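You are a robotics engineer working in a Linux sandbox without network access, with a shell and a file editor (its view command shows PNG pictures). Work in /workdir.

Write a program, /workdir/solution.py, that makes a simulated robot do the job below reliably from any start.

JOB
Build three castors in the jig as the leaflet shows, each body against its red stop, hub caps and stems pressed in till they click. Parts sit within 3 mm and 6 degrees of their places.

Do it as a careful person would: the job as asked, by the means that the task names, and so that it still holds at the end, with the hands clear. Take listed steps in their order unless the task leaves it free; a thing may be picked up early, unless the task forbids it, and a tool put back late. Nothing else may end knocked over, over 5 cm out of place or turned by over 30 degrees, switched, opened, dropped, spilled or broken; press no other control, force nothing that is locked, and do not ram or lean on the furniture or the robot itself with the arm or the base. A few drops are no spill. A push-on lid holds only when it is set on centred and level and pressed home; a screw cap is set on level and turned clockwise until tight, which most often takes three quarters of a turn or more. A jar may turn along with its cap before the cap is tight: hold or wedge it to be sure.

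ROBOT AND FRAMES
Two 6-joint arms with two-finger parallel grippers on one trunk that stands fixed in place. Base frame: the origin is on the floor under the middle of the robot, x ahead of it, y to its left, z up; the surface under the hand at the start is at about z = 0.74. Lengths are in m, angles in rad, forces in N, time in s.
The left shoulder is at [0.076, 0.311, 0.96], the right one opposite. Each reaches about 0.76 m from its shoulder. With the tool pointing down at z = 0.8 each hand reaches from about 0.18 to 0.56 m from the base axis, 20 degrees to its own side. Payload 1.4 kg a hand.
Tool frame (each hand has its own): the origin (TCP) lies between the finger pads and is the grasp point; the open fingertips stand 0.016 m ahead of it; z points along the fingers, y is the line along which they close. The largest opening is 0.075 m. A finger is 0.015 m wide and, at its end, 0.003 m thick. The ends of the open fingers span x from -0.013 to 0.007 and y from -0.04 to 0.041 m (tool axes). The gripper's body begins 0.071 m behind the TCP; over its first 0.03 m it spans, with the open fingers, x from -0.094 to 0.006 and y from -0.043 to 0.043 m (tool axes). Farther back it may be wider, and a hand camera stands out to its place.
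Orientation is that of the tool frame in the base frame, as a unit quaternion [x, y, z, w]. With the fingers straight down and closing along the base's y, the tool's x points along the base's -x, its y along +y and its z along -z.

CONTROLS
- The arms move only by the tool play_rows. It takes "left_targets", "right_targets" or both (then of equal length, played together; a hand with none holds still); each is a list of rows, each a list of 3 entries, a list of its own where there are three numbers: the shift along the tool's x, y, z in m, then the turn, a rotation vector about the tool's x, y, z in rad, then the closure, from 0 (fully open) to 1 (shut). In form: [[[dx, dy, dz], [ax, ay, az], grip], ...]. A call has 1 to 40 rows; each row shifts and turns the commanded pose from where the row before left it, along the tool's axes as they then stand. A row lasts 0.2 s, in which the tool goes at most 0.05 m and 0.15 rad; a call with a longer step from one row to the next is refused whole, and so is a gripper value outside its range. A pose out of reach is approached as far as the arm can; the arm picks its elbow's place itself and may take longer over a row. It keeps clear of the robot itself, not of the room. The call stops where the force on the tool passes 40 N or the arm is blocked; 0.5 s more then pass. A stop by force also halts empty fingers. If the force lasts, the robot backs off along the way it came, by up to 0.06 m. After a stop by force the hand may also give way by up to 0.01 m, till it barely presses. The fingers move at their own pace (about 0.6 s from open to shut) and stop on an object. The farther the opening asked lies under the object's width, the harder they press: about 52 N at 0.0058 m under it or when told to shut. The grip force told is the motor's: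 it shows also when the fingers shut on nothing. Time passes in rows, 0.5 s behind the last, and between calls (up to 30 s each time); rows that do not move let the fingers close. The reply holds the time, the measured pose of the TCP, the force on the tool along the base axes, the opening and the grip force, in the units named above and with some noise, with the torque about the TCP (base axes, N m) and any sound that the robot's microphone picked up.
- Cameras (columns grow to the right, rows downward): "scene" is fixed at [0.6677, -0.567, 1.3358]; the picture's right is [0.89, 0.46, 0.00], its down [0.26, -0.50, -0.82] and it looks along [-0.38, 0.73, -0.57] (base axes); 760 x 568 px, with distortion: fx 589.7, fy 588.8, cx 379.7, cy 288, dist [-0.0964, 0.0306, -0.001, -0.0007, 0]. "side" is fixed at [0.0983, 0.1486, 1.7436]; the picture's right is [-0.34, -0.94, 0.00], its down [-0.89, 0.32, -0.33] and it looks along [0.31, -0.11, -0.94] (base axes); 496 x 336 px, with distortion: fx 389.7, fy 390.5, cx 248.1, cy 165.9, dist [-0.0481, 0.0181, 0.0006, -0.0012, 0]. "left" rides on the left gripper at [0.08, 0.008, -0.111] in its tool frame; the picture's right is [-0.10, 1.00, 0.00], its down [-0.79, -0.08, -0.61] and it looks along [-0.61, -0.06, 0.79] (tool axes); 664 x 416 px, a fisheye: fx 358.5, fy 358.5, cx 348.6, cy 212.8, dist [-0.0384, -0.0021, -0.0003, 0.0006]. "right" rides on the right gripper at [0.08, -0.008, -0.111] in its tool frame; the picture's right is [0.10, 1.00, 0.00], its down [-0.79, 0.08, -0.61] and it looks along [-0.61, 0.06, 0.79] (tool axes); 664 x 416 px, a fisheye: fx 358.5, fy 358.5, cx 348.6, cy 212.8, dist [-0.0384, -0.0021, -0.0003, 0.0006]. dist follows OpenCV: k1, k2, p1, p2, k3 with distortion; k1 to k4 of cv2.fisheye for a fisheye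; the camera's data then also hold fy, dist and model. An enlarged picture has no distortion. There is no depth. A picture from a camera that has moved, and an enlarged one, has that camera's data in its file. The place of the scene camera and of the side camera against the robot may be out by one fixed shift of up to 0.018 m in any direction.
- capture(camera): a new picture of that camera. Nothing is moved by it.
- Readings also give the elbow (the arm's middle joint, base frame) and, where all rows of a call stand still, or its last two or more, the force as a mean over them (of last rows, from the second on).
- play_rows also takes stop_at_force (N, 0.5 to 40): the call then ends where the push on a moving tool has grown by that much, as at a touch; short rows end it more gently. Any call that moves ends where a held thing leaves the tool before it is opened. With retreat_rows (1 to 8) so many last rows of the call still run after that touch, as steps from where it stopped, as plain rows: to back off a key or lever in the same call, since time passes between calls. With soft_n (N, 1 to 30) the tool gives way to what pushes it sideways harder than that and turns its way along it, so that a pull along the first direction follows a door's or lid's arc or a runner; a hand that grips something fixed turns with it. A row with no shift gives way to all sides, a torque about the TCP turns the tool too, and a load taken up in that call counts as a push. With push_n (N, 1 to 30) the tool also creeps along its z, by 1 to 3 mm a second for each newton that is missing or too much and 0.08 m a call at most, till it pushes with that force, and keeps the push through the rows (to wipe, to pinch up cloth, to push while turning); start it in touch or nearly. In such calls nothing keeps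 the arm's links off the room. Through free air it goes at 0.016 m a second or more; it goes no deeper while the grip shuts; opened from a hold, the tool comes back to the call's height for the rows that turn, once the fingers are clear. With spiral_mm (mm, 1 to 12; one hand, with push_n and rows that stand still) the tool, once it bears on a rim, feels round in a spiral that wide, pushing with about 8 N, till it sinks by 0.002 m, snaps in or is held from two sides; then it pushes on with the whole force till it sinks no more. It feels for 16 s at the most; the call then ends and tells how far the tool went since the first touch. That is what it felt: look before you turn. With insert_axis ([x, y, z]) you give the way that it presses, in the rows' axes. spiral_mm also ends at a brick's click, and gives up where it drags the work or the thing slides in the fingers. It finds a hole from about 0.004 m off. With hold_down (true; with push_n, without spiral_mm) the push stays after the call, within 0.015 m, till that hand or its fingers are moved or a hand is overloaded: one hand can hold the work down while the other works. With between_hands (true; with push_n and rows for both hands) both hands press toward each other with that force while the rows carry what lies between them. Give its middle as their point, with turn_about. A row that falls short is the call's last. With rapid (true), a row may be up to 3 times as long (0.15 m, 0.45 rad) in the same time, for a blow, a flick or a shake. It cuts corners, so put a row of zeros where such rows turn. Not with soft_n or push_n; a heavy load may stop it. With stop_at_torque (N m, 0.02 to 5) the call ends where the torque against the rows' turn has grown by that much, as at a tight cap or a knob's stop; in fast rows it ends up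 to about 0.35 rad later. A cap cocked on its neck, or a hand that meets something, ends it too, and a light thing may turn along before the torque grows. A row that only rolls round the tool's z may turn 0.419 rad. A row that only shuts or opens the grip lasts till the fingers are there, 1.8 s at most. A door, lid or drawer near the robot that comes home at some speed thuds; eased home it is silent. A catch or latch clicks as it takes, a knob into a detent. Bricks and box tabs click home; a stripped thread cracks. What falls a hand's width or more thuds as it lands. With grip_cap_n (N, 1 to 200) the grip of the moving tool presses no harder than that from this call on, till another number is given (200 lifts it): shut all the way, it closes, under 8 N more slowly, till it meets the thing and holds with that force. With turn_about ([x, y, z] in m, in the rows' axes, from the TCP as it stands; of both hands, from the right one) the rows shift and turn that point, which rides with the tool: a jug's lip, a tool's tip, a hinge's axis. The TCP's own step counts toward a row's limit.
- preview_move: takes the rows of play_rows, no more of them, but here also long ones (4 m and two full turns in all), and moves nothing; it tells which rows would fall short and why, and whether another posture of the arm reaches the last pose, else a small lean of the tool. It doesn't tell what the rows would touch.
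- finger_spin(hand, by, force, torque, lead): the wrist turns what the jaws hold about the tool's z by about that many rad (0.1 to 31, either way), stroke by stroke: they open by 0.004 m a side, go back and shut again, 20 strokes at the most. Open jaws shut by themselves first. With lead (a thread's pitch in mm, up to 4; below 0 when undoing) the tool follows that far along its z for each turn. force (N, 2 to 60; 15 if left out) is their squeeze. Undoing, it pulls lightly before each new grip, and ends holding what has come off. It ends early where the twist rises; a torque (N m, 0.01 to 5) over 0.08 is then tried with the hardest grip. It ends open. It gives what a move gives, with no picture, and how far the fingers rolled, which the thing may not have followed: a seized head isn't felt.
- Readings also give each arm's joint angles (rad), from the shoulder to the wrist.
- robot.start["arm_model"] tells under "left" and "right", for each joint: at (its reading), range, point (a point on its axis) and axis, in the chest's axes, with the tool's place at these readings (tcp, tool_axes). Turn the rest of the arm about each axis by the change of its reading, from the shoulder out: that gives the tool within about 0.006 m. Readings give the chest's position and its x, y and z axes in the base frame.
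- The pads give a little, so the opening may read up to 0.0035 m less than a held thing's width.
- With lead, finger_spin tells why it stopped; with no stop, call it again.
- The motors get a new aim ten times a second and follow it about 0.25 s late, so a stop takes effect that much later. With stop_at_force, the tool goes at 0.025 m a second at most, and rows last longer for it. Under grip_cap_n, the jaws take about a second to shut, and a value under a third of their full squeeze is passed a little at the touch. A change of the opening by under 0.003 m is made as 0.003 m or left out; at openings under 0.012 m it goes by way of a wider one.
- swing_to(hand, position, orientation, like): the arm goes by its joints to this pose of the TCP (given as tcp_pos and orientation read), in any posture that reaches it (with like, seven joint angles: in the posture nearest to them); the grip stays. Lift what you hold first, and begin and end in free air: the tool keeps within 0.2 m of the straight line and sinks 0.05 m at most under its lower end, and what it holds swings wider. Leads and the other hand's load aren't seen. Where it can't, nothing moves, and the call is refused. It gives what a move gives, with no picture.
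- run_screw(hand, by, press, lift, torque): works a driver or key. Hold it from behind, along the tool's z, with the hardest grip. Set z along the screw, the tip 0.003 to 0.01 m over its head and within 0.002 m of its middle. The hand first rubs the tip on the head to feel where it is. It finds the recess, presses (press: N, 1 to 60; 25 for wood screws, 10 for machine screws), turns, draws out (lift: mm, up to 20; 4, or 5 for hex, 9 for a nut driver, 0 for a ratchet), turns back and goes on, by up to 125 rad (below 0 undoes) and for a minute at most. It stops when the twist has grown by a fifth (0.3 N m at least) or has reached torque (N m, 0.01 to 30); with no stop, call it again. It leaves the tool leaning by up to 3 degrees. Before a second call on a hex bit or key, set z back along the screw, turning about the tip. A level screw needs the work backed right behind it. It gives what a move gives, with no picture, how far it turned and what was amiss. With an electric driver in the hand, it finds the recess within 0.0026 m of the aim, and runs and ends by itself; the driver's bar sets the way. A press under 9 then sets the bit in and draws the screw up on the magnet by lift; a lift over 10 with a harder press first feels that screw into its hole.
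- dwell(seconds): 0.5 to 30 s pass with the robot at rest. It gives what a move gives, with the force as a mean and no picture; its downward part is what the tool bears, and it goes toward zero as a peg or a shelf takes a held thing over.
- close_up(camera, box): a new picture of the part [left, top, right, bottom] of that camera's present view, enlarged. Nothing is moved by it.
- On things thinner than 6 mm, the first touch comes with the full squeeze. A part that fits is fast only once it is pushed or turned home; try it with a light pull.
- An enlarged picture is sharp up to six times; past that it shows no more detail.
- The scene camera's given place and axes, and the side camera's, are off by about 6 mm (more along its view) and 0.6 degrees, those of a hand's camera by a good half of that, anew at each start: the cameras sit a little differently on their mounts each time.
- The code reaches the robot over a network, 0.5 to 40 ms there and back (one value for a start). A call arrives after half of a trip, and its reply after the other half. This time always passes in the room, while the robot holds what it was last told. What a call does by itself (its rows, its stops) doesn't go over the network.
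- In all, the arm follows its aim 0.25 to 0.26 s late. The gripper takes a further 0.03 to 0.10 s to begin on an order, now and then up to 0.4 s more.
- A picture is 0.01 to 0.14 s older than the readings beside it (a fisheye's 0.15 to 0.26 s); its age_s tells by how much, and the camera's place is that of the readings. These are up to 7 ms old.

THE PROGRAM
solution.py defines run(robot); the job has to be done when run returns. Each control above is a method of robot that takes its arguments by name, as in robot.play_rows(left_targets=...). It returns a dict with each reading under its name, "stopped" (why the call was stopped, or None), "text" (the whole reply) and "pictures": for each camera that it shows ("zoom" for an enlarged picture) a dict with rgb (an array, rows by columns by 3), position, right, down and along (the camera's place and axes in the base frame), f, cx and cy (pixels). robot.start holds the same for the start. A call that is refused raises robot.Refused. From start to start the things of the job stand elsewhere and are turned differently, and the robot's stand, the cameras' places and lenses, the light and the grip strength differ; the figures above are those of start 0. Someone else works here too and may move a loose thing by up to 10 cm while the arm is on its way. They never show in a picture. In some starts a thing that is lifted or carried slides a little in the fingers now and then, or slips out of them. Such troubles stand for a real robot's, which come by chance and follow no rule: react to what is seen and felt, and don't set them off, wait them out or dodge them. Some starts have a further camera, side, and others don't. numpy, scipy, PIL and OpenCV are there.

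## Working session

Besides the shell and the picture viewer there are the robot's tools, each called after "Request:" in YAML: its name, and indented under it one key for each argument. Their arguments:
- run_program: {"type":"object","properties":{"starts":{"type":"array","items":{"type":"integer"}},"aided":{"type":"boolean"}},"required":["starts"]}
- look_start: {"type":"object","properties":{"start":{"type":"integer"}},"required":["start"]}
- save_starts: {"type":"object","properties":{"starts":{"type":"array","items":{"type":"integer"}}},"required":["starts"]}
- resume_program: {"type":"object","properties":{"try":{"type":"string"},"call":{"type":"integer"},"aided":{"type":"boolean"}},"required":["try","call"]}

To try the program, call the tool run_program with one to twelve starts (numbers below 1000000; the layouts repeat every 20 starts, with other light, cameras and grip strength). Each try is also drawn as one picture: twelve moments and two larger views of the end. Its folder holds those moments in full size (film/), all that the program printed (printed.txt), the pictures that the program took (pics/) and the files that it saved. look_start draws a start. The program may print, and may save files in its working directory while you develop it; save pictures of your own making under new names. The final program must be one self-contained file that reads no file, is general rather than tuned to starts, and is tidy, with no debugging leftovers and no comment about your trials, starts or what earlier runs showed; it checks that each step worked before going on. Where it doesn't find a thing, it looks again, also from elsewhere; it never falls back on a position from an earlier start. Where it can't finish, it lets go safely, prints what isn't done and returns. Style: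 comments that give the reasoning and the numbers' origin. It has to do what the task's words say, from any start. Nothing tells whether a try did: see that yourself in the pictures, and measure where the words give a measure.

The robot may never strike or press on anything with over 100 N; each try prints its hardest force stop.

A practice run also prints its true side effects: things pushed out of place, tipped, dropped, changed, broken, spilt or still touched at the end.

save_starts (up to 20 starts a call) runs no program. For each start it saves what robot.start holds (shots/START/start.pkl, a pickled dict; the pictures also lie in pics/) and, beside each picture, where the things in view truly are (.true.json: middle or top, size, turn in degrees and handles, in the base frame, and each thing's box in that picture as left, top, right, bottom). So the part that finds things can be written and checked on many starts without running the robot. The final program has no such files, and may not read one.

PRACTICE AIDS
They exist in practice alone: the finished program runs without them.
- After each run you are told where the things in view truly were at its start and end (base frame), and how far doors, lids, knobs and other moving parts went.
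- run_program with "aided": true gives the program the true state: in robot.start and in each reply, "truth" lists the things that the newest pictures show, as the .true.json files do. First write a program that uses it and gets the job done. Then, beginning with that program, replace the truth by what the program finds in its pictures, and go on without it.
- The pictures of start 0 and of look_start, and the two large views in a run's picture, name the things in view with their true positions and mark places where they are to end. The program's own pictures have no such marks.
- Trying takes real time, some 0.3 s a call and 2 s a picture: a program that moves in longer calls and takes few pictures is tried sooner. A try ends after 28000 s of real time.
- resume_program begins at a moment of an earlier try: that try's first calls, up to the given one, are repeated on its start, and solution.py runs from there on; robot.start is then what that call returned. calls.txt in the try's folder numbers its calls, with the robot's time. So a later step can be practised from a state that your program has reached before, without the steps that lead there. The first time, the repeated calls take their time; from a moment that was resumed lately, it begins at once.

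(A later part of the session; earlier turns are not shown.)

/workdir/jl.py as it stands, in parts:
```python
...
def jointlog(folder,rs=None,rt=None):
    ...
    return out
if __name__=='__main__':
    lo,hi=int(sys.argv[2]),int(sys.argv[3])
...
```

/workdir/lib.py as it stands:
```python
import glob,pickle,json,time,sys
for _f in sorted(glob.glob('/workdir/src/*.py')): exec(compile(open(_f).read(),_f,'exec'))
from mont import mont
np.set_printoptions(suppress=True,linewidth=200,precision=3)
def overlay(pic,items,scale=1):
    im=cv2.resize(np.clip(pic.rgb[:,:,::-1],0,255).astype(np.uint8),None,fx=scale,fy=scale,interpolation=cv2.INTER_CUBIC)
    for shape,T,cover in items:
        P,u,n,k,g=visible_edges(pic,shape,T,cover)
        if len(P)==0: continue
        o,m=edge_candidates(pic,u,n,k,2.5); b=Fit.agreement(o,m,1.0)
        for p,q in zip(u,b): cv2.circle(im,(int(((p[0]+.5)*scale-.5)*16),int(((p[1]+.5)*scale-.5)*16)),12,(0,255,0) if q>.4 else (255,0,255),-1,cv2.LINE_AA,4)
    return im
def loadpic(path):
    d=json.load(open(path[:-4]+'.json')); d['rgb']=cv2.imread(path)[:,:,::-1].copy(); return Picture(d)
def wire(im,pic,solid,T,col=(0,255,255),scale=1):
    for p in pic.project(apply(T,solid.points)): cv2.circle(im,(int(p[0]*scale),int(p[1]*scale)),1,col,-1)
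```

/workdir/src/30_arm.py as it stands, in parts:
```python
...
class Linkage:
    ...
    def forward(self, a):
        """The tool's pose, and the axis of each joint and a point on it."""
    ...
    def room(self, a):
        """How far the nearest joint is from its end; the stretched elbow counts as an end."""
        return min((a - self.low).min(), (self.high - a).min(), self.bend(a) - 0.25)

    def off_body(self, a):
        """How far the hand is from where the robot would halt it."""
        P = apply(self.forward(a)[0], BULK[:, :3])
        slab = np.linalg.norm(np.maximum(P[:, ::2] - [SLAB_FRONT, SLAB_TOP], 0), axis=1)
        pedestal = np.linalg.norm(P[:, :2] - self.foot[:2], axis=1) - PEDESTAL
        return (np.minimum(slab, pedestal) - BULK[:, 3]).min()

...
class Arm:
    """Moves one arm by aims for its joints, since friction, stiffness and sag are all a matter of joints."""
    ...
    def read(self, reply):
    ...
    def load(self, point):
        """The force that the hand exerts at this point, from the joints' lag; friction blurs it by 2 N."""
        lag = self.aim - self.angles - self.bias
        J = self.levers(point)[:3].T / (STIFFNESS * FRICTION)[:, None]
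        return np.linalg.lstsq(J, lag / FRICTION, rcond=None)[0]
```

```bash
cd /workdir && python3 jl.py runs/025_start22 120 150 F; python3 jl.py runs/025_start22 290 332 F; python3 jl.py runs/025_start22 644 700 F
```

```text
120 l 17 da [-567.9 175.9 -181.3  89.0 119.4 296.7] dq [-562.1 151.5 -166.3  74.9 115.0 290.0] lag [ -2.0   9.9  -7.8   4.8   3.4   5.4] F [ -7.9  -7.4 -16.0 -113.8 -18.5  19.8]
123 l 15 da [-26.4 -253.3 454.5 146.7 -698.8 859.4] dq [-24.3 -235.6 451.8 145.1 -687.9 856.9] lag [ -4.0  -7.8  -5.1   6.4  -7.5   7.9] F [ -6.1   4.0  14.1  84.7  -7.8 -15.8]
126 l 15 da [ 44.6 247.3 -449.5 -161.3 693.2 -883.1] dq [ 36.6 224.8 -435.4 -168.3 679.0 -866.0] lag [  4.1  14.7 -19.3  13.4   6.6  -9.2] F [  1.7   4.4   4.0  16.3   4.5  -3.8]
129 l 13 da [-83.9 -280.1 550.2 -208.2 -283.7 -659.3] dq [-76.6 -252.7 530.8 -194.3 -275.9 -665.0] lag [ -3.2 -12.7   0.1  -0.6  -1.2  -3.6] F [  1.3   5.0  16.6 100.1   6.0  -5.0]
132 l 11 da [ 13.2  86.3  81.5 -144.2 -24.5   4.6] dq [  7.2  59.3  82.1 -146.0 -21.9  -0.0] lag [  2.8  14.3  -0.5   1.3  -3.8   1.1] F [ -2.4  10.6   7.6  15.9  -7.7   5.2]
134 l  8 da [  4.2  -3.5   9.4  -9.3   0.3   0.0] dq [  2.3  -1.2  12.8 -10.6   1.1  -2.0] lag [  4.7  12.0  -3.9   2.6  -4.6   3.2] F [  3.5   4.4   3.7   9.8  10.3  -4.8]
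136 l  3 da [  0.0   0.0   0.0   0.0   0.0   0.0] dq [  0.6   0.2   0.1  -0.0  -0.5   0.1] lag [  4.1  11.9  -4.0   2.6  -4.1   3.0] F [  0.2   7.4   9.2  39.8  -0.8  -3.8]
137 l  3 da [  0.0   0.0   0.0   0.0   0.0   0.0] dq [  0.1   0.6  -0.3   0.3   0.0  -0.0] lag [  4.1  11.3  -3.6   2.3  -4.1   3.1] F [  5.0   8.3   6.9  19.6  13.4  -4.5]
138 l  7 da [ -0.1 -63.2 -45.2  82.8   0.5  -2.3] dq [  0.8 -37.1 -34.8  78.8  -0.7  -0.1] lag [  3.2 -14.7 -14.0   6.3  -2.9   0.8] F [  1.2 -12.0  -8.3 -14.7   2.7  -0.6]
139 l 20 da [551.8 -275.0 435.2 -121.6  34.6  72.8] dq [552.1 -300.0 413.2 -107.2  30.6  65.1] lag [  2.9  10.3   7.9  -8.2   1.1   8.5] F [  0.9   5.7   0.4 -22.3  -0.7   3.0]
142 l 13 da [  3.8  46.1  42.9 -85.2  -9.9   2.3] dq [  1.4  46.7  49.3 -94.1  -3.4   1.8] lag [  5.3   9.7   1.5   0.7  -5.5   9.0] F [ -1.7   2.8   1.2  -4.8  -8.3   2.6]
144 l 12 da [ -2.4  16.1  10.8 -27.3   2.1  -1.2] dq [  1.2  11.2   6.8 -18.9  -1.3   0.1] lag [  1.7  14.5   5.5  -7.8  -2.1   7.6] F [  2.0  13.3  13.1  31.7   3.7  -4.0]
145 l  2 da [ -1.4 -15.5  -9.9   9.6   2.3  -6.1] dq [  1.0  -1.2  -0.3   1.4  -0.0   0.0] lag [ -0.7   0.2  -4.1   0.4   0.2   1.5] F [ -1.0 -11.0 -18.6 -76.7  -5.3  -1.5]
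146 l  3 da [  0.0   0.0   0.0   0.0   0.0   0.0] dq [  0.3   0.3  -0.9   0.8   0.1  -0.0] lag [ -0.9  -0.1  -3.2  -0.4   0.1   1.5] F [  4.5  -3.9  -8.0 -36.3  14.9  -3.4]
147 l 14 da [  5.1 -114.7 -112.9 212.5  -2.4  -7.7] dq [  1.8 -106.7 -98.4 202.0  -0.1  -7.0] lag [  2.4  -8.1 -17.7  10.1  -2.2   0.8] F [  2.3  -6.5  -3.0   7.6   6.9  -6.9]
150 l 20 da [-57.7 635.2 -884.0 -52.9 -62.3 -135.0] dq [-52.6 616.5 -897.4 -47.2 -63.2 -131.0] lag [ -2.7  10.6  -4.3   4.5  -1.3  -3.2] F [ -9.4  -3.6 -16.5 -124.5 -21.1  -3.3]
290 l 15 da [-24.9 -263.4 470.8 158.1 -699.5 861.9] dq [-29.0 -223.2 440.1 165.3 -685.5 874.1] lag [  4.5  -8.7 -13.1  14.6 -12.2   2.0] F [ -9.3   3.1  13.6  87.8 -18.6 -11.6]
293 l 14 da [ 66.3 210.3 -367.9 -213.5 683.9 -906.0] dq [ 65.4 183.2 -358.5 -207.7 666.6 -906.1] lag [  5.4  18.4 -22.5   8.8   5.1   2.1] F [  3.6   1.3  -5.6 -56.3  10.6   0.7]
296 l 34 da [1251.7 -420.8 957.6 -448.9 -310.7 -730.5] dq [1254.7 -385.2 921.8 -435.6 -307.1 -733.0] lag [  2.4 -17.2  13.3  -4.5   1.4   4.6] F [  1.9   1.8  12.8  74.4   4.4  -2.7]
299 l 10 da [ -1.2 115.9  37.7 -121.1   8.7   8.3] dq [ -2.3  90.4  41.5 -124.2   3.9   2.0] lag [  3.5   8.3   9.6  -1.3   6.2  10.9] F [ -0.9   7.2   6.1  14.4  -3.6   4.2]
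301 l 11 da [  2.8  11.9 -20.6  18.0  -2.7  -3.0] dq [  3.4  12.4 -17.2  11.7  -0.3   3.1] lag [  2.9   7.7   6.1   5.0   3.8   4.8] F [  4.2   2.9   2.0   3.5  15.0  -4.0]
303 l 11 da [  0.3   4.3  -9.4  11.6  -0.2   0.0] dq [ -0.4   4.8  -7.1  17.0   1.7  -0.2] lag [  3.7   7.2   3.8  -0.5   1.9   5.0] F [ -3.8  -6.0 -17.7 -85.4 -11.3   4.5]
305 l 11 da [ -3.4   6.3  -9.1  17.8   0.0   0.1] dq [ -0.8   7.6 -20.9  17.8  -0.3   0.1] lag [  1.1   5.8  15.6  -0.5   2.2   5.1] F [ -2.8   0.6  -0.8  -6.9 -10.7   4.8]
307 l 11 da [ -0.9   6.8 -17.1  13.8   0.0   0.0] dq [ -2.3   4.7  -9.3  10.3   0.3  -0.1] lag [  2.5   8.0   7.7   3.0   2.0   5.2] F [  1.9   6.4   3.4  -0.3   5.8   2.5]
309 l 11 da [ -2.3   3.2  -5.8   9.1  -0.0  -0.0] dq [  1.6   3.4  -8.3   9.4   0.3  -0.1] lag [ -1.4   7.8  10.2   2.7   1.7   5.2] F [  3.5   6.7   5.9  15.8  14.1  -2.6]
311 l 11 da [  1.9   3.6  -5.7   6.7  -0.0  -0.1] dq [ -1.8   3.3  -5.0   7.2  -0.8   0.2] lag [  2.3   8.1   9.5   2.2   2.4   4.9] F [  2.2   5.4   1.8  -4.1   2.6   1.5]
312 l  3 da [  0.0   0.0   0.0   0.0   0.0   0.0] dq [  0.1  -0.1   0.2   0.1   0.0  -0.0] lag [  2.2   8.2   9.3   2.0   2.4   4.9] F [  4.9   6.1   6.3  19.0  17.6  -2.3]
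313 l  9 da [ -0.0 -100.9 -68.4 124.6  -0.0   0.1] dq [  0.5 -75.7 -57.7 124.9   0.2  -0.1] lag [  1.7 -17.1  -1.3   1.7   2.2   5.1] F [ -1.0  -8.0  -5.9 -10.3  -1.3   3.2]
314 l  8 da [ 79.7 -181.8 294.4 -12.0  36.3 131.7] dq [ 78.9 -180.0 281.6 -11.6  30.0 123.0] lag [  2.5 -18.9  11.5   1.3   8.5  13.8] F [  0.7   5.4  13.6  65.2   3.9   2.7]
317 l 10 da [  0.6 130.1  35.3 -125.7   0.6   4.5] dq [  1.2 107.0  38.8 -126.9   3.6   4.8] lag [  1.9   4.1   8.0   2.5   5.5  13.4] F [  1.8   3.6   2.4   0.3   6.5   1.4]
319 l 13 da [ -1.5  16.1 -18.8  18.5   0.0  -3.1] dq [ -1.6  12.8 -17.4  16.6   3.2   3.2] lag [  2.0   7.5   6.6   4.3   2.4   7.1] F [  2.1   6.7   3.5  -2.6   5.8   3.6]
321 l 13 da [ -2.5   8.5 -13.9  17.4   0.0  -0.0] dq [ -2.7  10.4 -12.3  15.0   0.2  -0.0] lag [  2.2   5.6   5.0   6.8   2.2   7.2] F [ -0.2   1.1  -1.8 -17.8  -1.9   2.8]
323 l 13 da [ -2.8   9.5 -14.0  17.6  -0.0  -0.0] dq [ -2.4   9.3 -18.5  23.3   1.8   4.1] lag [  1.9   5.9   9.5   1.1   0.4   3.1] F [ -1.0   9.3   8.6  21.2  -5.7   4.4]
325 l 13 da [ -2.1  11.2 -17.3  20.2   0.1   0.1] dq [  0.4   7.1  -9.7  15.4  -1.8  -2.0] lag [ -0.6  10.0   1.9   5.9   2.3   5.2] F [  0.2   2.8  -0.7 -16.7   0.5  -2.1]
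327 l 13 da [  5.6   9.3 -14.5  18.0  -0.0  -0.2] dq [  1.9  14.6 -18.7  22.4  -0.0  -2.0] lag [  3.1   4.7   6.0   1.5   2.3   7.0] F [ -0.2   0.0   4.1  24.3  -4.5  -0.5]
329 l 14 da [ -1.8  14.8 -22.9  26.4   0.0  -0.0] dq [  1.4  12.2 -24.4  28.9  -1.8  -1.1] lag [ -0.1   7.3   7.6  -1.0   4.1   8.1] F [  3.2   6.4   8.6  27.2  10.7  -0.1]
330 l  3 da [  0.0   0.0   0.0   0.0   0.0   0.0] dq [  0.0   0.0   0.0   0.0   0.0   0.0] lag [ -0.1   7.3   7.6  -1.0   4.1   8.1] F [  0.7   3.9   2.9   1.0   0.7  -1.5]
331 l 10 da [  2.5 -111.8 -62.1 133.1  -0.1  -0.4] dq [  0.8 -87.3 -53.6 129.0   0.4   2.9] lag [  1.5 -17.2  -0.9   3.0   3.6   4.8] F [  0.4  -4.1  -6.5 -26.2   1.0  -4.5]
332 l  8 da [197.9  46.6  -0.9 -383.6  18.1  11.4] dq [195.1  32.2 -10.8 -373.9   8.5   4.1] lag [  4.3  -2.8   9.1  -6.7  13.1  12.0] F [ -4.4  -4.2 -13.4 -67.3 -12.3   6.4]
644 l 19 da [676.3 270.0 -75.1 -271.3 -99.9 -227.5] dq [673.1 246.4 -86.9 -259.1 -96.4 -227.9] lag [  2.8  10.2   4.7 -11.2  -3.1  -3.5] F [  9.0   6.9   1.4  -9.2  25.5 -13.7]
647 l 10 da [ -0.7  84.7  59.7 -128.5  -1.9  -6.4] dq [ -0.4  80.8  59.4 -133.9  -0.2  -4.0] lag [  2.6  14.1   5.0  -5.8  -4.8  -6.0] F [ -1.3   4.0   1.1  -3.8  -0.9  -4.0]
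649 l 10 da [ -0.6  -6.2  12.8 -11.9   0.7   0.3] dq [ -1.5  -4.1  12.1 -12.3   0.2  -3.1] lag [  3.5  12.0   5.7  -5.3  -4.3  -2.6] F [  0.1  10.6   9.3  28.5   1.2   0.2]
651 l  3 da [  0.0   0.0   0.0   0.0   0.0   0.0] dq [  1.4   3.0   0.3   2.2  -1.2   0.1] lag [  2.1   9.1   5.4  -7.5  -3.1  -2.7] F [  2.6   3.9   1.0  -1.4   8.8  -0.4]
652 l  3 da [  0.0   0.0   0.0   0.0   0.0   0.0] dq [ -0.2   0.2  -0.3  -0.3  -0.1   0.0] lag [  2.3   8.9   5.7  -7.2  -3.0  -2.7] F [ -5.5  10.8   6.3  11.4 -16.9   1.7]
653 l  8 da [  0.2 -83.5 -35.4  94.2  -0.5  -0.9] dq [ -0.6 -55.2 -24.1  87.4   0.5  -0.1] lag [  3.1 -19.4  -5.5  -0.4  -4.0  -3.5] F [  4.7 -11.6 -11.4 -37.2  17.3  -1.5]
654 l 37 da [-1030.3 -373.8 506.0  33.5 423.1 965.5] dq [-1026.6 -399.9 492.0  49.3 411.8 963.0] lag [ -0.7   6.7   8.5 -16.2   7.3  -1.0] F [ -2.3   3.6   3.1   1.8  -7.8   5.9]
658 l 17 da [ 49.7  80.8 -46.5 -69.8 -18.5 -49.7] dq [ 34.9  42.9 -19.8 -35.5  -7.0 -32.9] lag [ 14.1  44.6 -18.2 -50.5  -4.2 -17.7] F [  4.5  -4.2 -13.8 -65.8  19.5   1.3]
661 l  9 da [ 12.5   7.2 -21.2  41.3  -0.1   7.8] dq [  6.5   7.6 -15.1  19.4  -2.3   0.0] lag [ 20.0  44.2 -24.3 -28.6  -2.0  -9.9] F [  0.8  -4.8 -12.9 -58.2   5.1   7.9]
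664 l 10 da [  6.2   7.1  -5.5 -17.9  -4.7 -23.6] dq [ 11.2   9.0 -18.4   1.0  -1.4 -12.0] lag [ 15.0  42.3 -11.4 -47.4  -5.2 -21.5] F [  1.1  -3.7 -13.5 -65.6   5.3   4.4]
667 l 11 da [  2.1   3.8   2.1  -7.2  -1.0  -4.6] dq [  6.2  -4.0  10.0  -5.3  -2.4  -7.0] lag [ 11.0  50.0 -19.3 -49.3  -3.8 -19.1] F [ -0.2  -7.1 -17.7 -79.3  -3.3  10.4]
670 l 12 da [ -1.6   3.8  -2.4  -3.6   2.4  -1.8] dq [  0.1   0.1  -6.9   6.0  -0.9  -4.0] lag [  9.2  53.8 -14.8 -59.0  -0.5 -16.8] F [  3.9  -0.9  -8.7 -48.7  13.2   0.9]
673 l 12 da [ -0.7   4.3  -0.6  -4.1   0.9  -1.2] dq [  1.2   6.7  -3.6  -3.6   2.6  -7.0] lag [  7.3  51.4 -11.9 -59.5  -2.2 -11.0] F [ -0.8  -7.6 -12.7 -54.9  -4.5   5.3]
676 l 13 da [ -4.5   6.5  -1.8   0.3   3.8   3.8] dq [ -4.7   0.6   1.8  -2.4   2.1   9.0] lag [  7.5  57.2 -15.5 -56.9  -0.5 -16.3] F [  2.4  -5.4 -13.0 -57.3  13.9   1.2]
679 l 13 da [ -8.0   4.7   8.4 -20.8  12.3  11.2] dq [  5.3   8.7 -14.2   7.0   0.2  -0.0] lag [ -5.8  53.2   7.1 -84.7  11.6  -5.0] F [ -0.8  -2.1  -6.0 -27.6  -3.2   3.1]
682 l 14 da [ -4.1   4.2   3.7  -3.2   1.1   4.1] dq [ -1.4  -7.4  15.1 -10.5   2.3   2.0] lag [ -8.4  64.8  -4.3 -77.4  10.4  -2.9] F [ -2.2  -2.0  -6.7 -33.4  -8.3   1.4]
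685 l 14 da [ -3.9   2.2   5.4  -7.3  -0.7   1.8] dq [ -8.4   5.7   1.0  -3.6   2.7   2.0] lag [ -3.9  61.3   0.1 -81.1   7.1  -3.1] F [ -1.1  -3.2  -9.7 -45.2  -4.2   1.8]
688 l 13 da [ -5.4   9.0  -4.8   4.4   4.2   9.4] dq [  3.0   3.4  -7.4   9.0  -7.0  -0.0] lag [-12.3  66.9   2.6 -85.7  18.2   6.3] F [ -1.4  -2.4  -9.9 -48.1  -8.3   5.8]
691 l 10 da [ 12.5   2.4  -9.4  40.0 -11.8  -4.9] dq [ 10.4   5.6 -12.8  35.7 -10.2  -7.1] lag [-10.2  63.7   6.1 -81.4  16.6   8.4] F [ -0.0  -4.1 -12.4 -57.7   1.2   7.5]
694 l 21 da [ 71.9 -59.5 152.5 338.7 230.1 1061.1] dq [ 82.1 -81.1 148.3 341.2 228.0 1036.1] lag [-20.5  85.3  10.3 -83.9  18.8  33.4] F [ -0.7   0.6   2.1   8.5  -3.2  -0.0]
697 l 28 da [ -2.1 127.9  35.7 -162.2  -3.4   3.1] dq [ -1.7 122.1  42.5 -158.7  -0.8   5.0] lag [-20.9  91.1   3.5 -87.4  16.1  31.6] F [ -1.2   9.9   4.2 -19.2 -23.7   2.0]
698 l  2 da [ 19.5 -69.0   1.8  59.1 -15.0 -30.2] dq [ 12.0 -37.1  -0.5  47.7  -4.0 -12.0] lag [-13.4  59.2   5.7 -76.0   5.1  13.3] F [  1.5  -2.5   0.3  15.7  10.0  -3.8]
699 l  3 da [  0.0   0.0   0.0   0.0   0.0   0.0] dq [  0.5   0.6   0.1   2.7   0.2   0.1] lag [-13.9  58.6   5.6 -78.7   4.8  13.2] F [  3.5  -1.2   2.5  19.9  20.2  -1.8]
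700 l  7 da [-42.4  17.3 -23.0 114.6 -18.2  54.5] dq [  0.1   0.0  -0.1  -0.1   0.1   0.0] lag [-56.5  75.8 -17.3  36.0 -13.5  67.7] F [  0.9  -1.8   1.3  20.3  10.7  -6.3]
```

```bash
cd /workdir && diff src_v1/30_arm.py src/30_arm.py | head -150
```

```text
10a11,14
> # The robot halts a hand that nears the slab under its shoulders. The slab's front and top in the chest's
> # frame, and the balls (tool frame, radius) that have to keep off it, were mapped with preview_move.
> SLAB_FRONT, SLAB_TOP, PEDESTAL = 0.16, -0.12, 0.05
> BULK = np.array([(80, 0, -111, 32), (0, 0, 16, 42), *[(x, y, -71, 38) for x in (8, -96) for y in (-43, 43)]]) * MM
81a86,92
>     def off_body(self, a):
>         """How far the hand is from where the robot would halt it."""
>         P = apply(self.forward(a)[0], BULK[:, :3])
>         slab = np.linalg.norm(np.maximum(P[:, ::2] - [SLAB_FRONT, SLAB_TOP], 0), axis=1)
>         pedestal = np.linalg.norm(P[:, :2] - self.foot[:2], axis=1) - PEDESTAL
>         return (np.minimum(slab, pedestal) - BULK[:, 3]).min()
> 
157,158c168,169
<     def __init__(self, robot, side, sounds):
<         self.robot, self.side, self.sounds = robot, side, sounds
---
>     def __init__(self, robot, side):
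>         self.robot, self.side, self.clicks = robot, side, 0
168c179
<         self.held, self.grasp = None, None
---
>         self.held, self.grip, self.grasp = None, None, None    # the part, the grip on it, its pose in the tool's frame
176c187
<         self.sounds += [line for line in reply['text'].splitlines() if line.startswith('heard')]
---
>         self.clicks += sum(line.startswith('heard') and ('snap' in line or 'click' in line) for line in reply['text'].splitlines())
203a215,216
>         if self.in_step:
>             return
213c226
<     def play(self, aims, closures=None, rest=1):
---
>     def play(self, aims, opening=None, rest=1):
216,217c229,230
<         closures = list(closures or [self.closure])
<         closures += closures[-1:] * (len(aims) - len(closures))
---
>         if opening is not None:
>             self.closure = float(np.clip(1 - opening / WIDEST, 0, 1))
219c232
<         for aim, closure in zip(aims, closures):
---
>         for aim in aims:
227c240
<                 rows.append([*row.reshape(2, 3).tolist(), closure])
---
>                 rows.append([*row.reshape(2, 3).tolist(), self.closure])
229c242
<         self.closure, self.aim = closures[-1], aims[-1].copy()
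---
>         self.aim = self.aim.copy()
232c245,247
<             if self.reply['stopped']:
---
>             # A row that falls short is no stop, but it leaves the commanded pose unknown all the same.
>             reason = self.reply['stopped'] or next((key for key in self.reply if 'out of reach' in key), None)
>             if reason:
234,237c249
<                 raise Stopped(self.reply['stopped'])
< 
<     def clicked(self):
<         return any('snap' in sound or 'click' in sound for sound in self.sounds)
---
>                 raise Stopped(reason)
243c255
<     def follow(self, path, pace=30 * MM, free=True, closure=None):
---
>     def follow(self, path, pace=30 * MM, free=True, opening=None):
256c268
<         self.play(aims, None if closure is None else [closure], rest=1)
---
>         self.play(aims, opening)
273a286,298
>     def rise(self, height, pace=8 * MM):
>         self.follow(self.line(self.tool(), self.tool(self.raised(self.angles, height))), pace)
> 
>     def raised(self, a, height):
>         """The angles with the hand that much higher, drawn in towards the shoulder if need be."""
>         T = moved(self.tool(a), EZ * height)
>         inward = unit((apply(self.calibration.chest, self.linkage.foot) - T[:3, 3]) * [1, 1, 0])
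>         for back in np.arange(0, 0.15, 0.01):
>             b = self.solve(moved(T, inward * back))
>             if b is not None:
>                 return b
>         return a
> 
286,287c311
<         closure = float(np.clip(1 - opening / WIDEST, 0, 1))
<         self.play([self.aim] * 3, [closure], rest=0)
---
>         self.play([self.aim] * 3, opening, rest=0)
```

```bash
cd /workdir && cat > tmp/a1.py <<'E'
exec(open('/workdir/jl.py').read().split("if __name__")[0])
d=pickle.load(open('runs/025_start22/rec.pkl','rb'))
for i in (654,658,661,664,694): print(i,d['rec'][i-1][2]['text'][:900].replace('\n',' | '),'\n')
class R: pass
r=R(); r.start=d['start']; A=Arm(r,'left'); L=A.linkage
for o in jointlog('runs/025_start22'):
    if o['i'] in(654,658,661):
        print(o['i'],[round(L.off_body(a)*1e3,1) for a in o['path']],'actual',L.off_body(o['q'])*1e3, 'room',L.room(o['q']), o['q'])
        print(np.round(L.forward(o['q'])[0],3))
print(L.low,L.high)
E
python3 tmp/a1.py; cat dev/x8.py | head -60
```

```text
654 time_s: 1408.9 | left_tcp_pos: [0.2792, 0.0876, 0.8179] | left_orientation: [-0.002, 0.968, -0.024, 0.251] | left_force: [0.6, 0.5, 1.2] | left_ft_torque: [0.0, 0.09, -0.05] | left_opening: 0.0095 | left_finger_force: 59.8 | left_joint angles: [0.857, 0.133, 0.0, 2.41, 0.215, 1.915, 0.794] | left_elbow: [0.0961, 0.258, 1.2219] | right_tcp_pos: [0.3202, -0.3556, 0.9814] | right_orientation: [0.104, 0.995, 0.003, 0.0] | right_force: [1.2, 0.7, 0.4] | right_ft_torque: [0.05, -0.02, 0.0] | right_opening: 0.0 | right_finger_force: 45.8 | right_joint angles: [-0.213, 0.143, 0.0, 1.667, 1.332, 1.566, -0.005] | right_elbow: [0.116, -0.312, 1.2211] | left joints allow a turn about the tool's z of: [2.094, -1.222] | chest position: [-0.0, 0.0, 0.9599] | chest axes: [[1.0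, 0.0, 0.0], [0.0, 1.0, 0.0], [0.0, 0.0, 1.0]] 

658 time_s: 1413.2 | left_tcp_pos: [0.2926, 0.0885, 0.8124] | left_orientation: [-0.004, 0.967, -0.022, 0.253] | left_force: [-3.1, 1.1, 0.3] | left_ft_torque: [0.0, -0.01, 0.04] | left_opening: 0.0095 | left_finger_force: 60.1 | left_joint angles: [0.822, 0.176, 0.0, 2.391, 0.18, 1.908, 0.761] | left_elbow: [0.1049, 0.2521, 1.2202] | right_tcp_pos: [0.3202, -0.3556, 0.9814] | right_orientation: [0.104, 0.995, 0.003, 0.0] | right_force: [0.2, -0.1, 0.3] | right_ft_torque: [0.02, 0.0, 0.02] | right_opening: 0.0 | right_finger_force: 45.9 | right_joint angles: [-0.213, 0.143, 0.0, 1.667, 1.332, 1.566, -0.005] | right_elbow: [0.116, -0.312, 1.2211] | left joints allow a turn about the tool's z of: [2.793, -1.222] | chest position: [-0.0, 0.0, 0.9599] | chest axes: [[1.0, 0.0, 0.0], [0.0, 1.0, 0.0], [0.0, 0.0, 1.0]] 

661 time_s: 1415.7 | left_tcp_pos: [0.294, 0.0894, 0.8126] | left_orientation: [-0.006, 0.968, -0.018, 0.249] | left_force: [-2.0, 1.6, -0.1] | left_ft_torque: [-0.02, -0.01, -0.02] | left_opening: 0.0095 | left_finger_force: 59.7 | left_joint angles: [0.815, 0.183, 0.0, 2.375, 0.199, 1.906, 0.761] | left_elbow: [0.1072, 0.2498, 1.2199] | right_tcp_pos: [0.3202, -0.3556, 0.9814] | right_orientation: [0.104, 0.995, 0.003, 0.0] | right_force: [0.0, 0.0, -0.1] | right_ft_torque: [0.01, -0.02, 0.02] | right_opening: 0.0 | right_finger_force: 46.1 | right_joint angles: [-0.213, 0.143, 0.0, 1.667, 1.332, 1.566, -0.005] | right_elbow: [0.116, -0.312, 1.2211] | left joints allow a turn about the tool's z of: [2.967, -1.222] | chest position: [-0.0, 0.0, 0.9599] | chest axes: [[1.0, 0.0, 0.0], [0.0, 1.0, 0.0], [0.0, 0.0, 1.0]] 

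664 time_s: 1418.4 | left_tcp_pos: [0.3004, 0.0881, 0.8143] | left_orientation: [-0.006, 0.968, -0.018, 0.251] | left_force: [-2.5, 1.7, 0.4] | left_ft_torque: [-0.01, -0.01, 0.03] | left_opening: 0.0095 | left_finger_force: 59.7 | left_joint angles: [0.805, 0.192, 0.0, 2.358, 0.201, 1.904, 0.749] | left_elbow: [0.1089, 0.2492, 1.2189] | right_tcp_pos: [0.3202, -0.3556, 0.9814] | right_orientation: [0.104, 0.995, 0.003, 0.0] | right_force: [1.1, -0.5, 0.0] | right_ft_torque: [0.0, 0.05, 0.0] | right_opening: 0.0 | right_finger_force: 45.8 | right_joint angles: [-0.213, 0.143, 0.0, 1.667, 1.332, 1.566, -0.005] | right_elbow: [0.116, -0.312, 1.2211] | left joints allow a turn about the tool's z of: [2.967, -1.222] | chest position: [-0.0, 0.0, 0.9599] | chest axes: [[1.0, 0.0, 0.0], [0.0, 1.0, 0.0], [0.0, 0.0, 1.0]] 

694 time_s: 1453.0 | left_tcp_pos: [0.2636, 0.1912, 0.801] | left_orientation: [-0.481, 0.833, 0.111, 0.249] | left_force: [0.6, 0.0, 0.0] | left_ft_torque: [-0.01, 0.04, -0.01] | left_opening: 0.0095 | left_finger_force: 60.5 | left_joint angles: [0.71, 0.131, 0.0, 2.489, 0.574, 2.122, 1.773] | left_elbow: [0.1009, 0.2639, 1.222] | right_tcp_pos: [0.3202, -0.3556, 0.9814] | right_orientation: [0.104, 0.995, 0.003, 0.001] | right_force: [0.6, 1.0, 0.3] | right_ft_torque: [-0.06, -0.01, -0.01] | right_opening: 0.0 | right_finger_force: 45.7 | right_joint angles: [-0.213, 0.143, 0.0, 1.667, 1.332, 1.566, -0.005] | right_elbow: [0.116, -0.312, 1.2211] | left joints allow a turn about the tool's z of: [0.0, -0.175] | chest position: [-0.0, 0.0, 0.9599] | chest axes: [[1.0, 0.0, 0.0], [0.0, 1.0, 0.0], [0.0, 0.0, 1.0]] 

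654 [np.float64(182.0), np.float64(181.6), np.float64(182.5), np.float64(183.9), np.float64(186.1), np.float64(189.0), np.float64(192.7), np.float64(197.3), np.float64(202.8), np.float64(198.8), np.float64(195.9), np.float64(192.1), np.float64(187.3), np.float64(181.4), np.float64(174.4), np.float64(166.4), np.float64(157.6), np.float64(148.0), np.float64(138.0), np.float64(127.8), np.float64(117.6), np.float64(108.0), np.float64(99.1), np.float64(91.3), np.float64(84.8), np.float64(79.7), np.float64(76.3), np.float64(74.2), np.float64(58.7), np.float64(45.0), np.float64(33.2), np.float64(23.2), np.float64(15.0), np.float64(8.6), np.float64(4.1), np.float64(1.4), np.float64(0.5), np.float64(0.5)] actual 4.033109423127568 room 0.6440566910980987 [-0.857  0.133  2.41   0.215  0.344  0.794]
[[-0.874  0.008  0.486  0.279]
 [-0.016  0.999 -0.045  0.088]
 [-0.485 -0.047 -0.873 -0.142]
 [ 0.     0.     0.     1.   ]]
658 [np.float64(0.5), np.float64(0.2), np.float64(0.1), np.float64(-0.2), np.float64(-0.5), np.float64(-1.5), np.float64(-2.9), np.float64(-4.4), np.float64(-5.6), np.float64(-6.7), np.float64(-7.7), np.float64(-6.4), np.float64(-5.3), np.float64(-4.3), np.float64(-3.4), np.float64(-2.9), np.float64(-2.7), np.float64(-2.7)] actual -0.8747816031583234 room 0.6638315450658769 [-0.822  0.176  2.39   0.18   0.337  0.761]
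[[-0.872  0.004  0.49   0.293]
 [-0.018  0.999 -0.041  0.089]
 [-0.49  -0.045 -0.871 -0.148]
 [ 0.     0.     0.     1.   ]]
661 [np.float64(-2.7), np.float64(-0.9), np.float64(-1.5), np.float64(-2.3), np.float64(-2.3), np.float64(-1.1), np.float64(-0.1), np.float64(0.6), np.float64(0.9), np.float64(0.9)] actual 1.091484995890589 room 0.6789458882812291 [-0.815  0.183  2.375  0.199  0.335  0.761]
[[-0.876 -0.002  0.482  0.294]
 [-0.02   0.999 -0.032  0.089]
 [-0.481 -0.038 -0.876 -0.147]
 [ 0.     0.     0.     1.   ]]
[-3.019 -1.536  0.035 -1.536 -1.536 -2.059] [2.583 2.059 3.054 1.536 1.536 2.059]
def main(robot):
    arm=Arm(robot,'left',[]); other=Arm(robot,'right',[]); arm.get_in_step(); other.get_in_step()
    other.follow([other.linkage.inverse(pose(FINGERS_DOWN,(0.34,-0.4,0.02)))])
    arm.follow([arm.linkage.inverse(pose(rot(-EY*0.3)@FINGERS_DOWN,(0.38,0.2,-0.08)))])
    rng=np.random.default_rng(0); out=[]
    while len(out)<330:
        wide=len(out)>=170
        y,z=rng.uniform(0.0,0.4),rng.uniform(0.755,0.87)
        R=rot(EZ*rng.uniform(-1,1)*(110 if wide else 8)*DEG)@rot(-EY*rng.uniform(-12,48)*DEG)@FINGERS_DOWN
        x=0.15-min(apply(pose(R),s.corners)[:,0].min() for s in PALM)
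        A=inv(arm.chest)@pose(R,(x+0.06,y,z))
        path=[moved(A,-EX*0.003*k) for k in range(39)]
        aa=[arm.linkage.inverse(T) for T in path]
        ok=[a is not None and arm.linkage.room(a)>0.05 for a in aa]
        if not all(ok[:25]): continue
        path=path[:ok.index(False)] if False in ok else path
        path=[moved(A,EX*0.03)]+path
        rows=[];C=arm.command
        for T in path:
            rows.append([*gap(C,T).reshape(2,3).tolist(),0.8]); C=T
        r=robot._r.preview_move(left_targets=rows)
        out.append((path,r['text']))
    pickle.dump((out,robot.start['arm_model'],arm.chest),open('prev.pkl','wb'))
run=wrapped(main)
```

```bash
cd /workdir && grep -B2 'confirm axle' runs/025_start22/log.txt | grep -v 'jig o\|^--' | cut -c1-130 | grep -B1 ' 177\.\| 78\. -33\| 59\. -392\| 75\. -331\| 79\. -335\| 70\. -335\| 214\. -117\| 217\.' | head -40; cat replay.py
```

```text
 46    fit o149_axle n 199 share 0.55 moved [10.69  0.2   0.22] [-0.74 -1.16  0.17]
 46 confirm axle 0.55 [ 177. -228.    0.]
--
 52    fit o155_axle n 197 share 0.32 moved [9.63 4.63 0.68] [-0.1  -0.22  0.21]
 52 confirm axle 0.32 [ 214. -117.    1.]
--
 56    fit o190_axle n 182 share 0.49 moved [-0.12  7.9  -2.23] [-0.05  0.52  0.05]
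 56 confirm axle 0.49 [  78. -334.    2.]
 57    fit o192_axle n 182 share 0.40 moved [-1.1   3.52 -2.15] [6.8  0.32 0.59]
 57 confirm axle 0.40 [  59. -392.    3.]
--
 89    fit o268_axle n 174 share 0.38 moved [-1.11 -0.4   0.32] [-1.41 -0.21 -0.06]
 89 confirm axle 0.38 [  78. -333.    0.]
--
128    fit o384_axle n 182 share 0.45 moved [-1.25  6.03  0.51] [0.7  0.26 0.2 ]
128 confirm axle 0.45 [  75. -331.    3.]
--
219    fit o525_axle n 182 share 0.41 moved [-0.05  5.16 -1.66] [-1.1   0.72 -0.06]
219 confirm axle 0.41 [  70. -335.    1.]
--
255    fit o600_axle n 182 share 0.50 moved [ 1.83  0.06 -1.03] [1.67 0.4  0.04]
255 confirm axle 0.50 [  79. -335.   -0.]
"""replay.py run [upto]: runs solution.py offline on a try's record"""
import sys,os
os.environ.setdefault('NOTE_DIR','/workdir/tmp')
exec(compile(open('/workdir/solution.py').read(),'solution.py','exec'))
r=Recorder(Replay(sys.argv[1],int(sys.argv[2]) if len(sys.argv)>2 else None))
try: main(r)
except Reached: say('end of record')
except Exception: say(traceback.format_exc())
finish(r)
```

```bash
cd /workdir && python3 ov.py runs/025_start22 3 480 149 149:0 155 190 190:0 268 384 525 600
```

```text
(no output)
```

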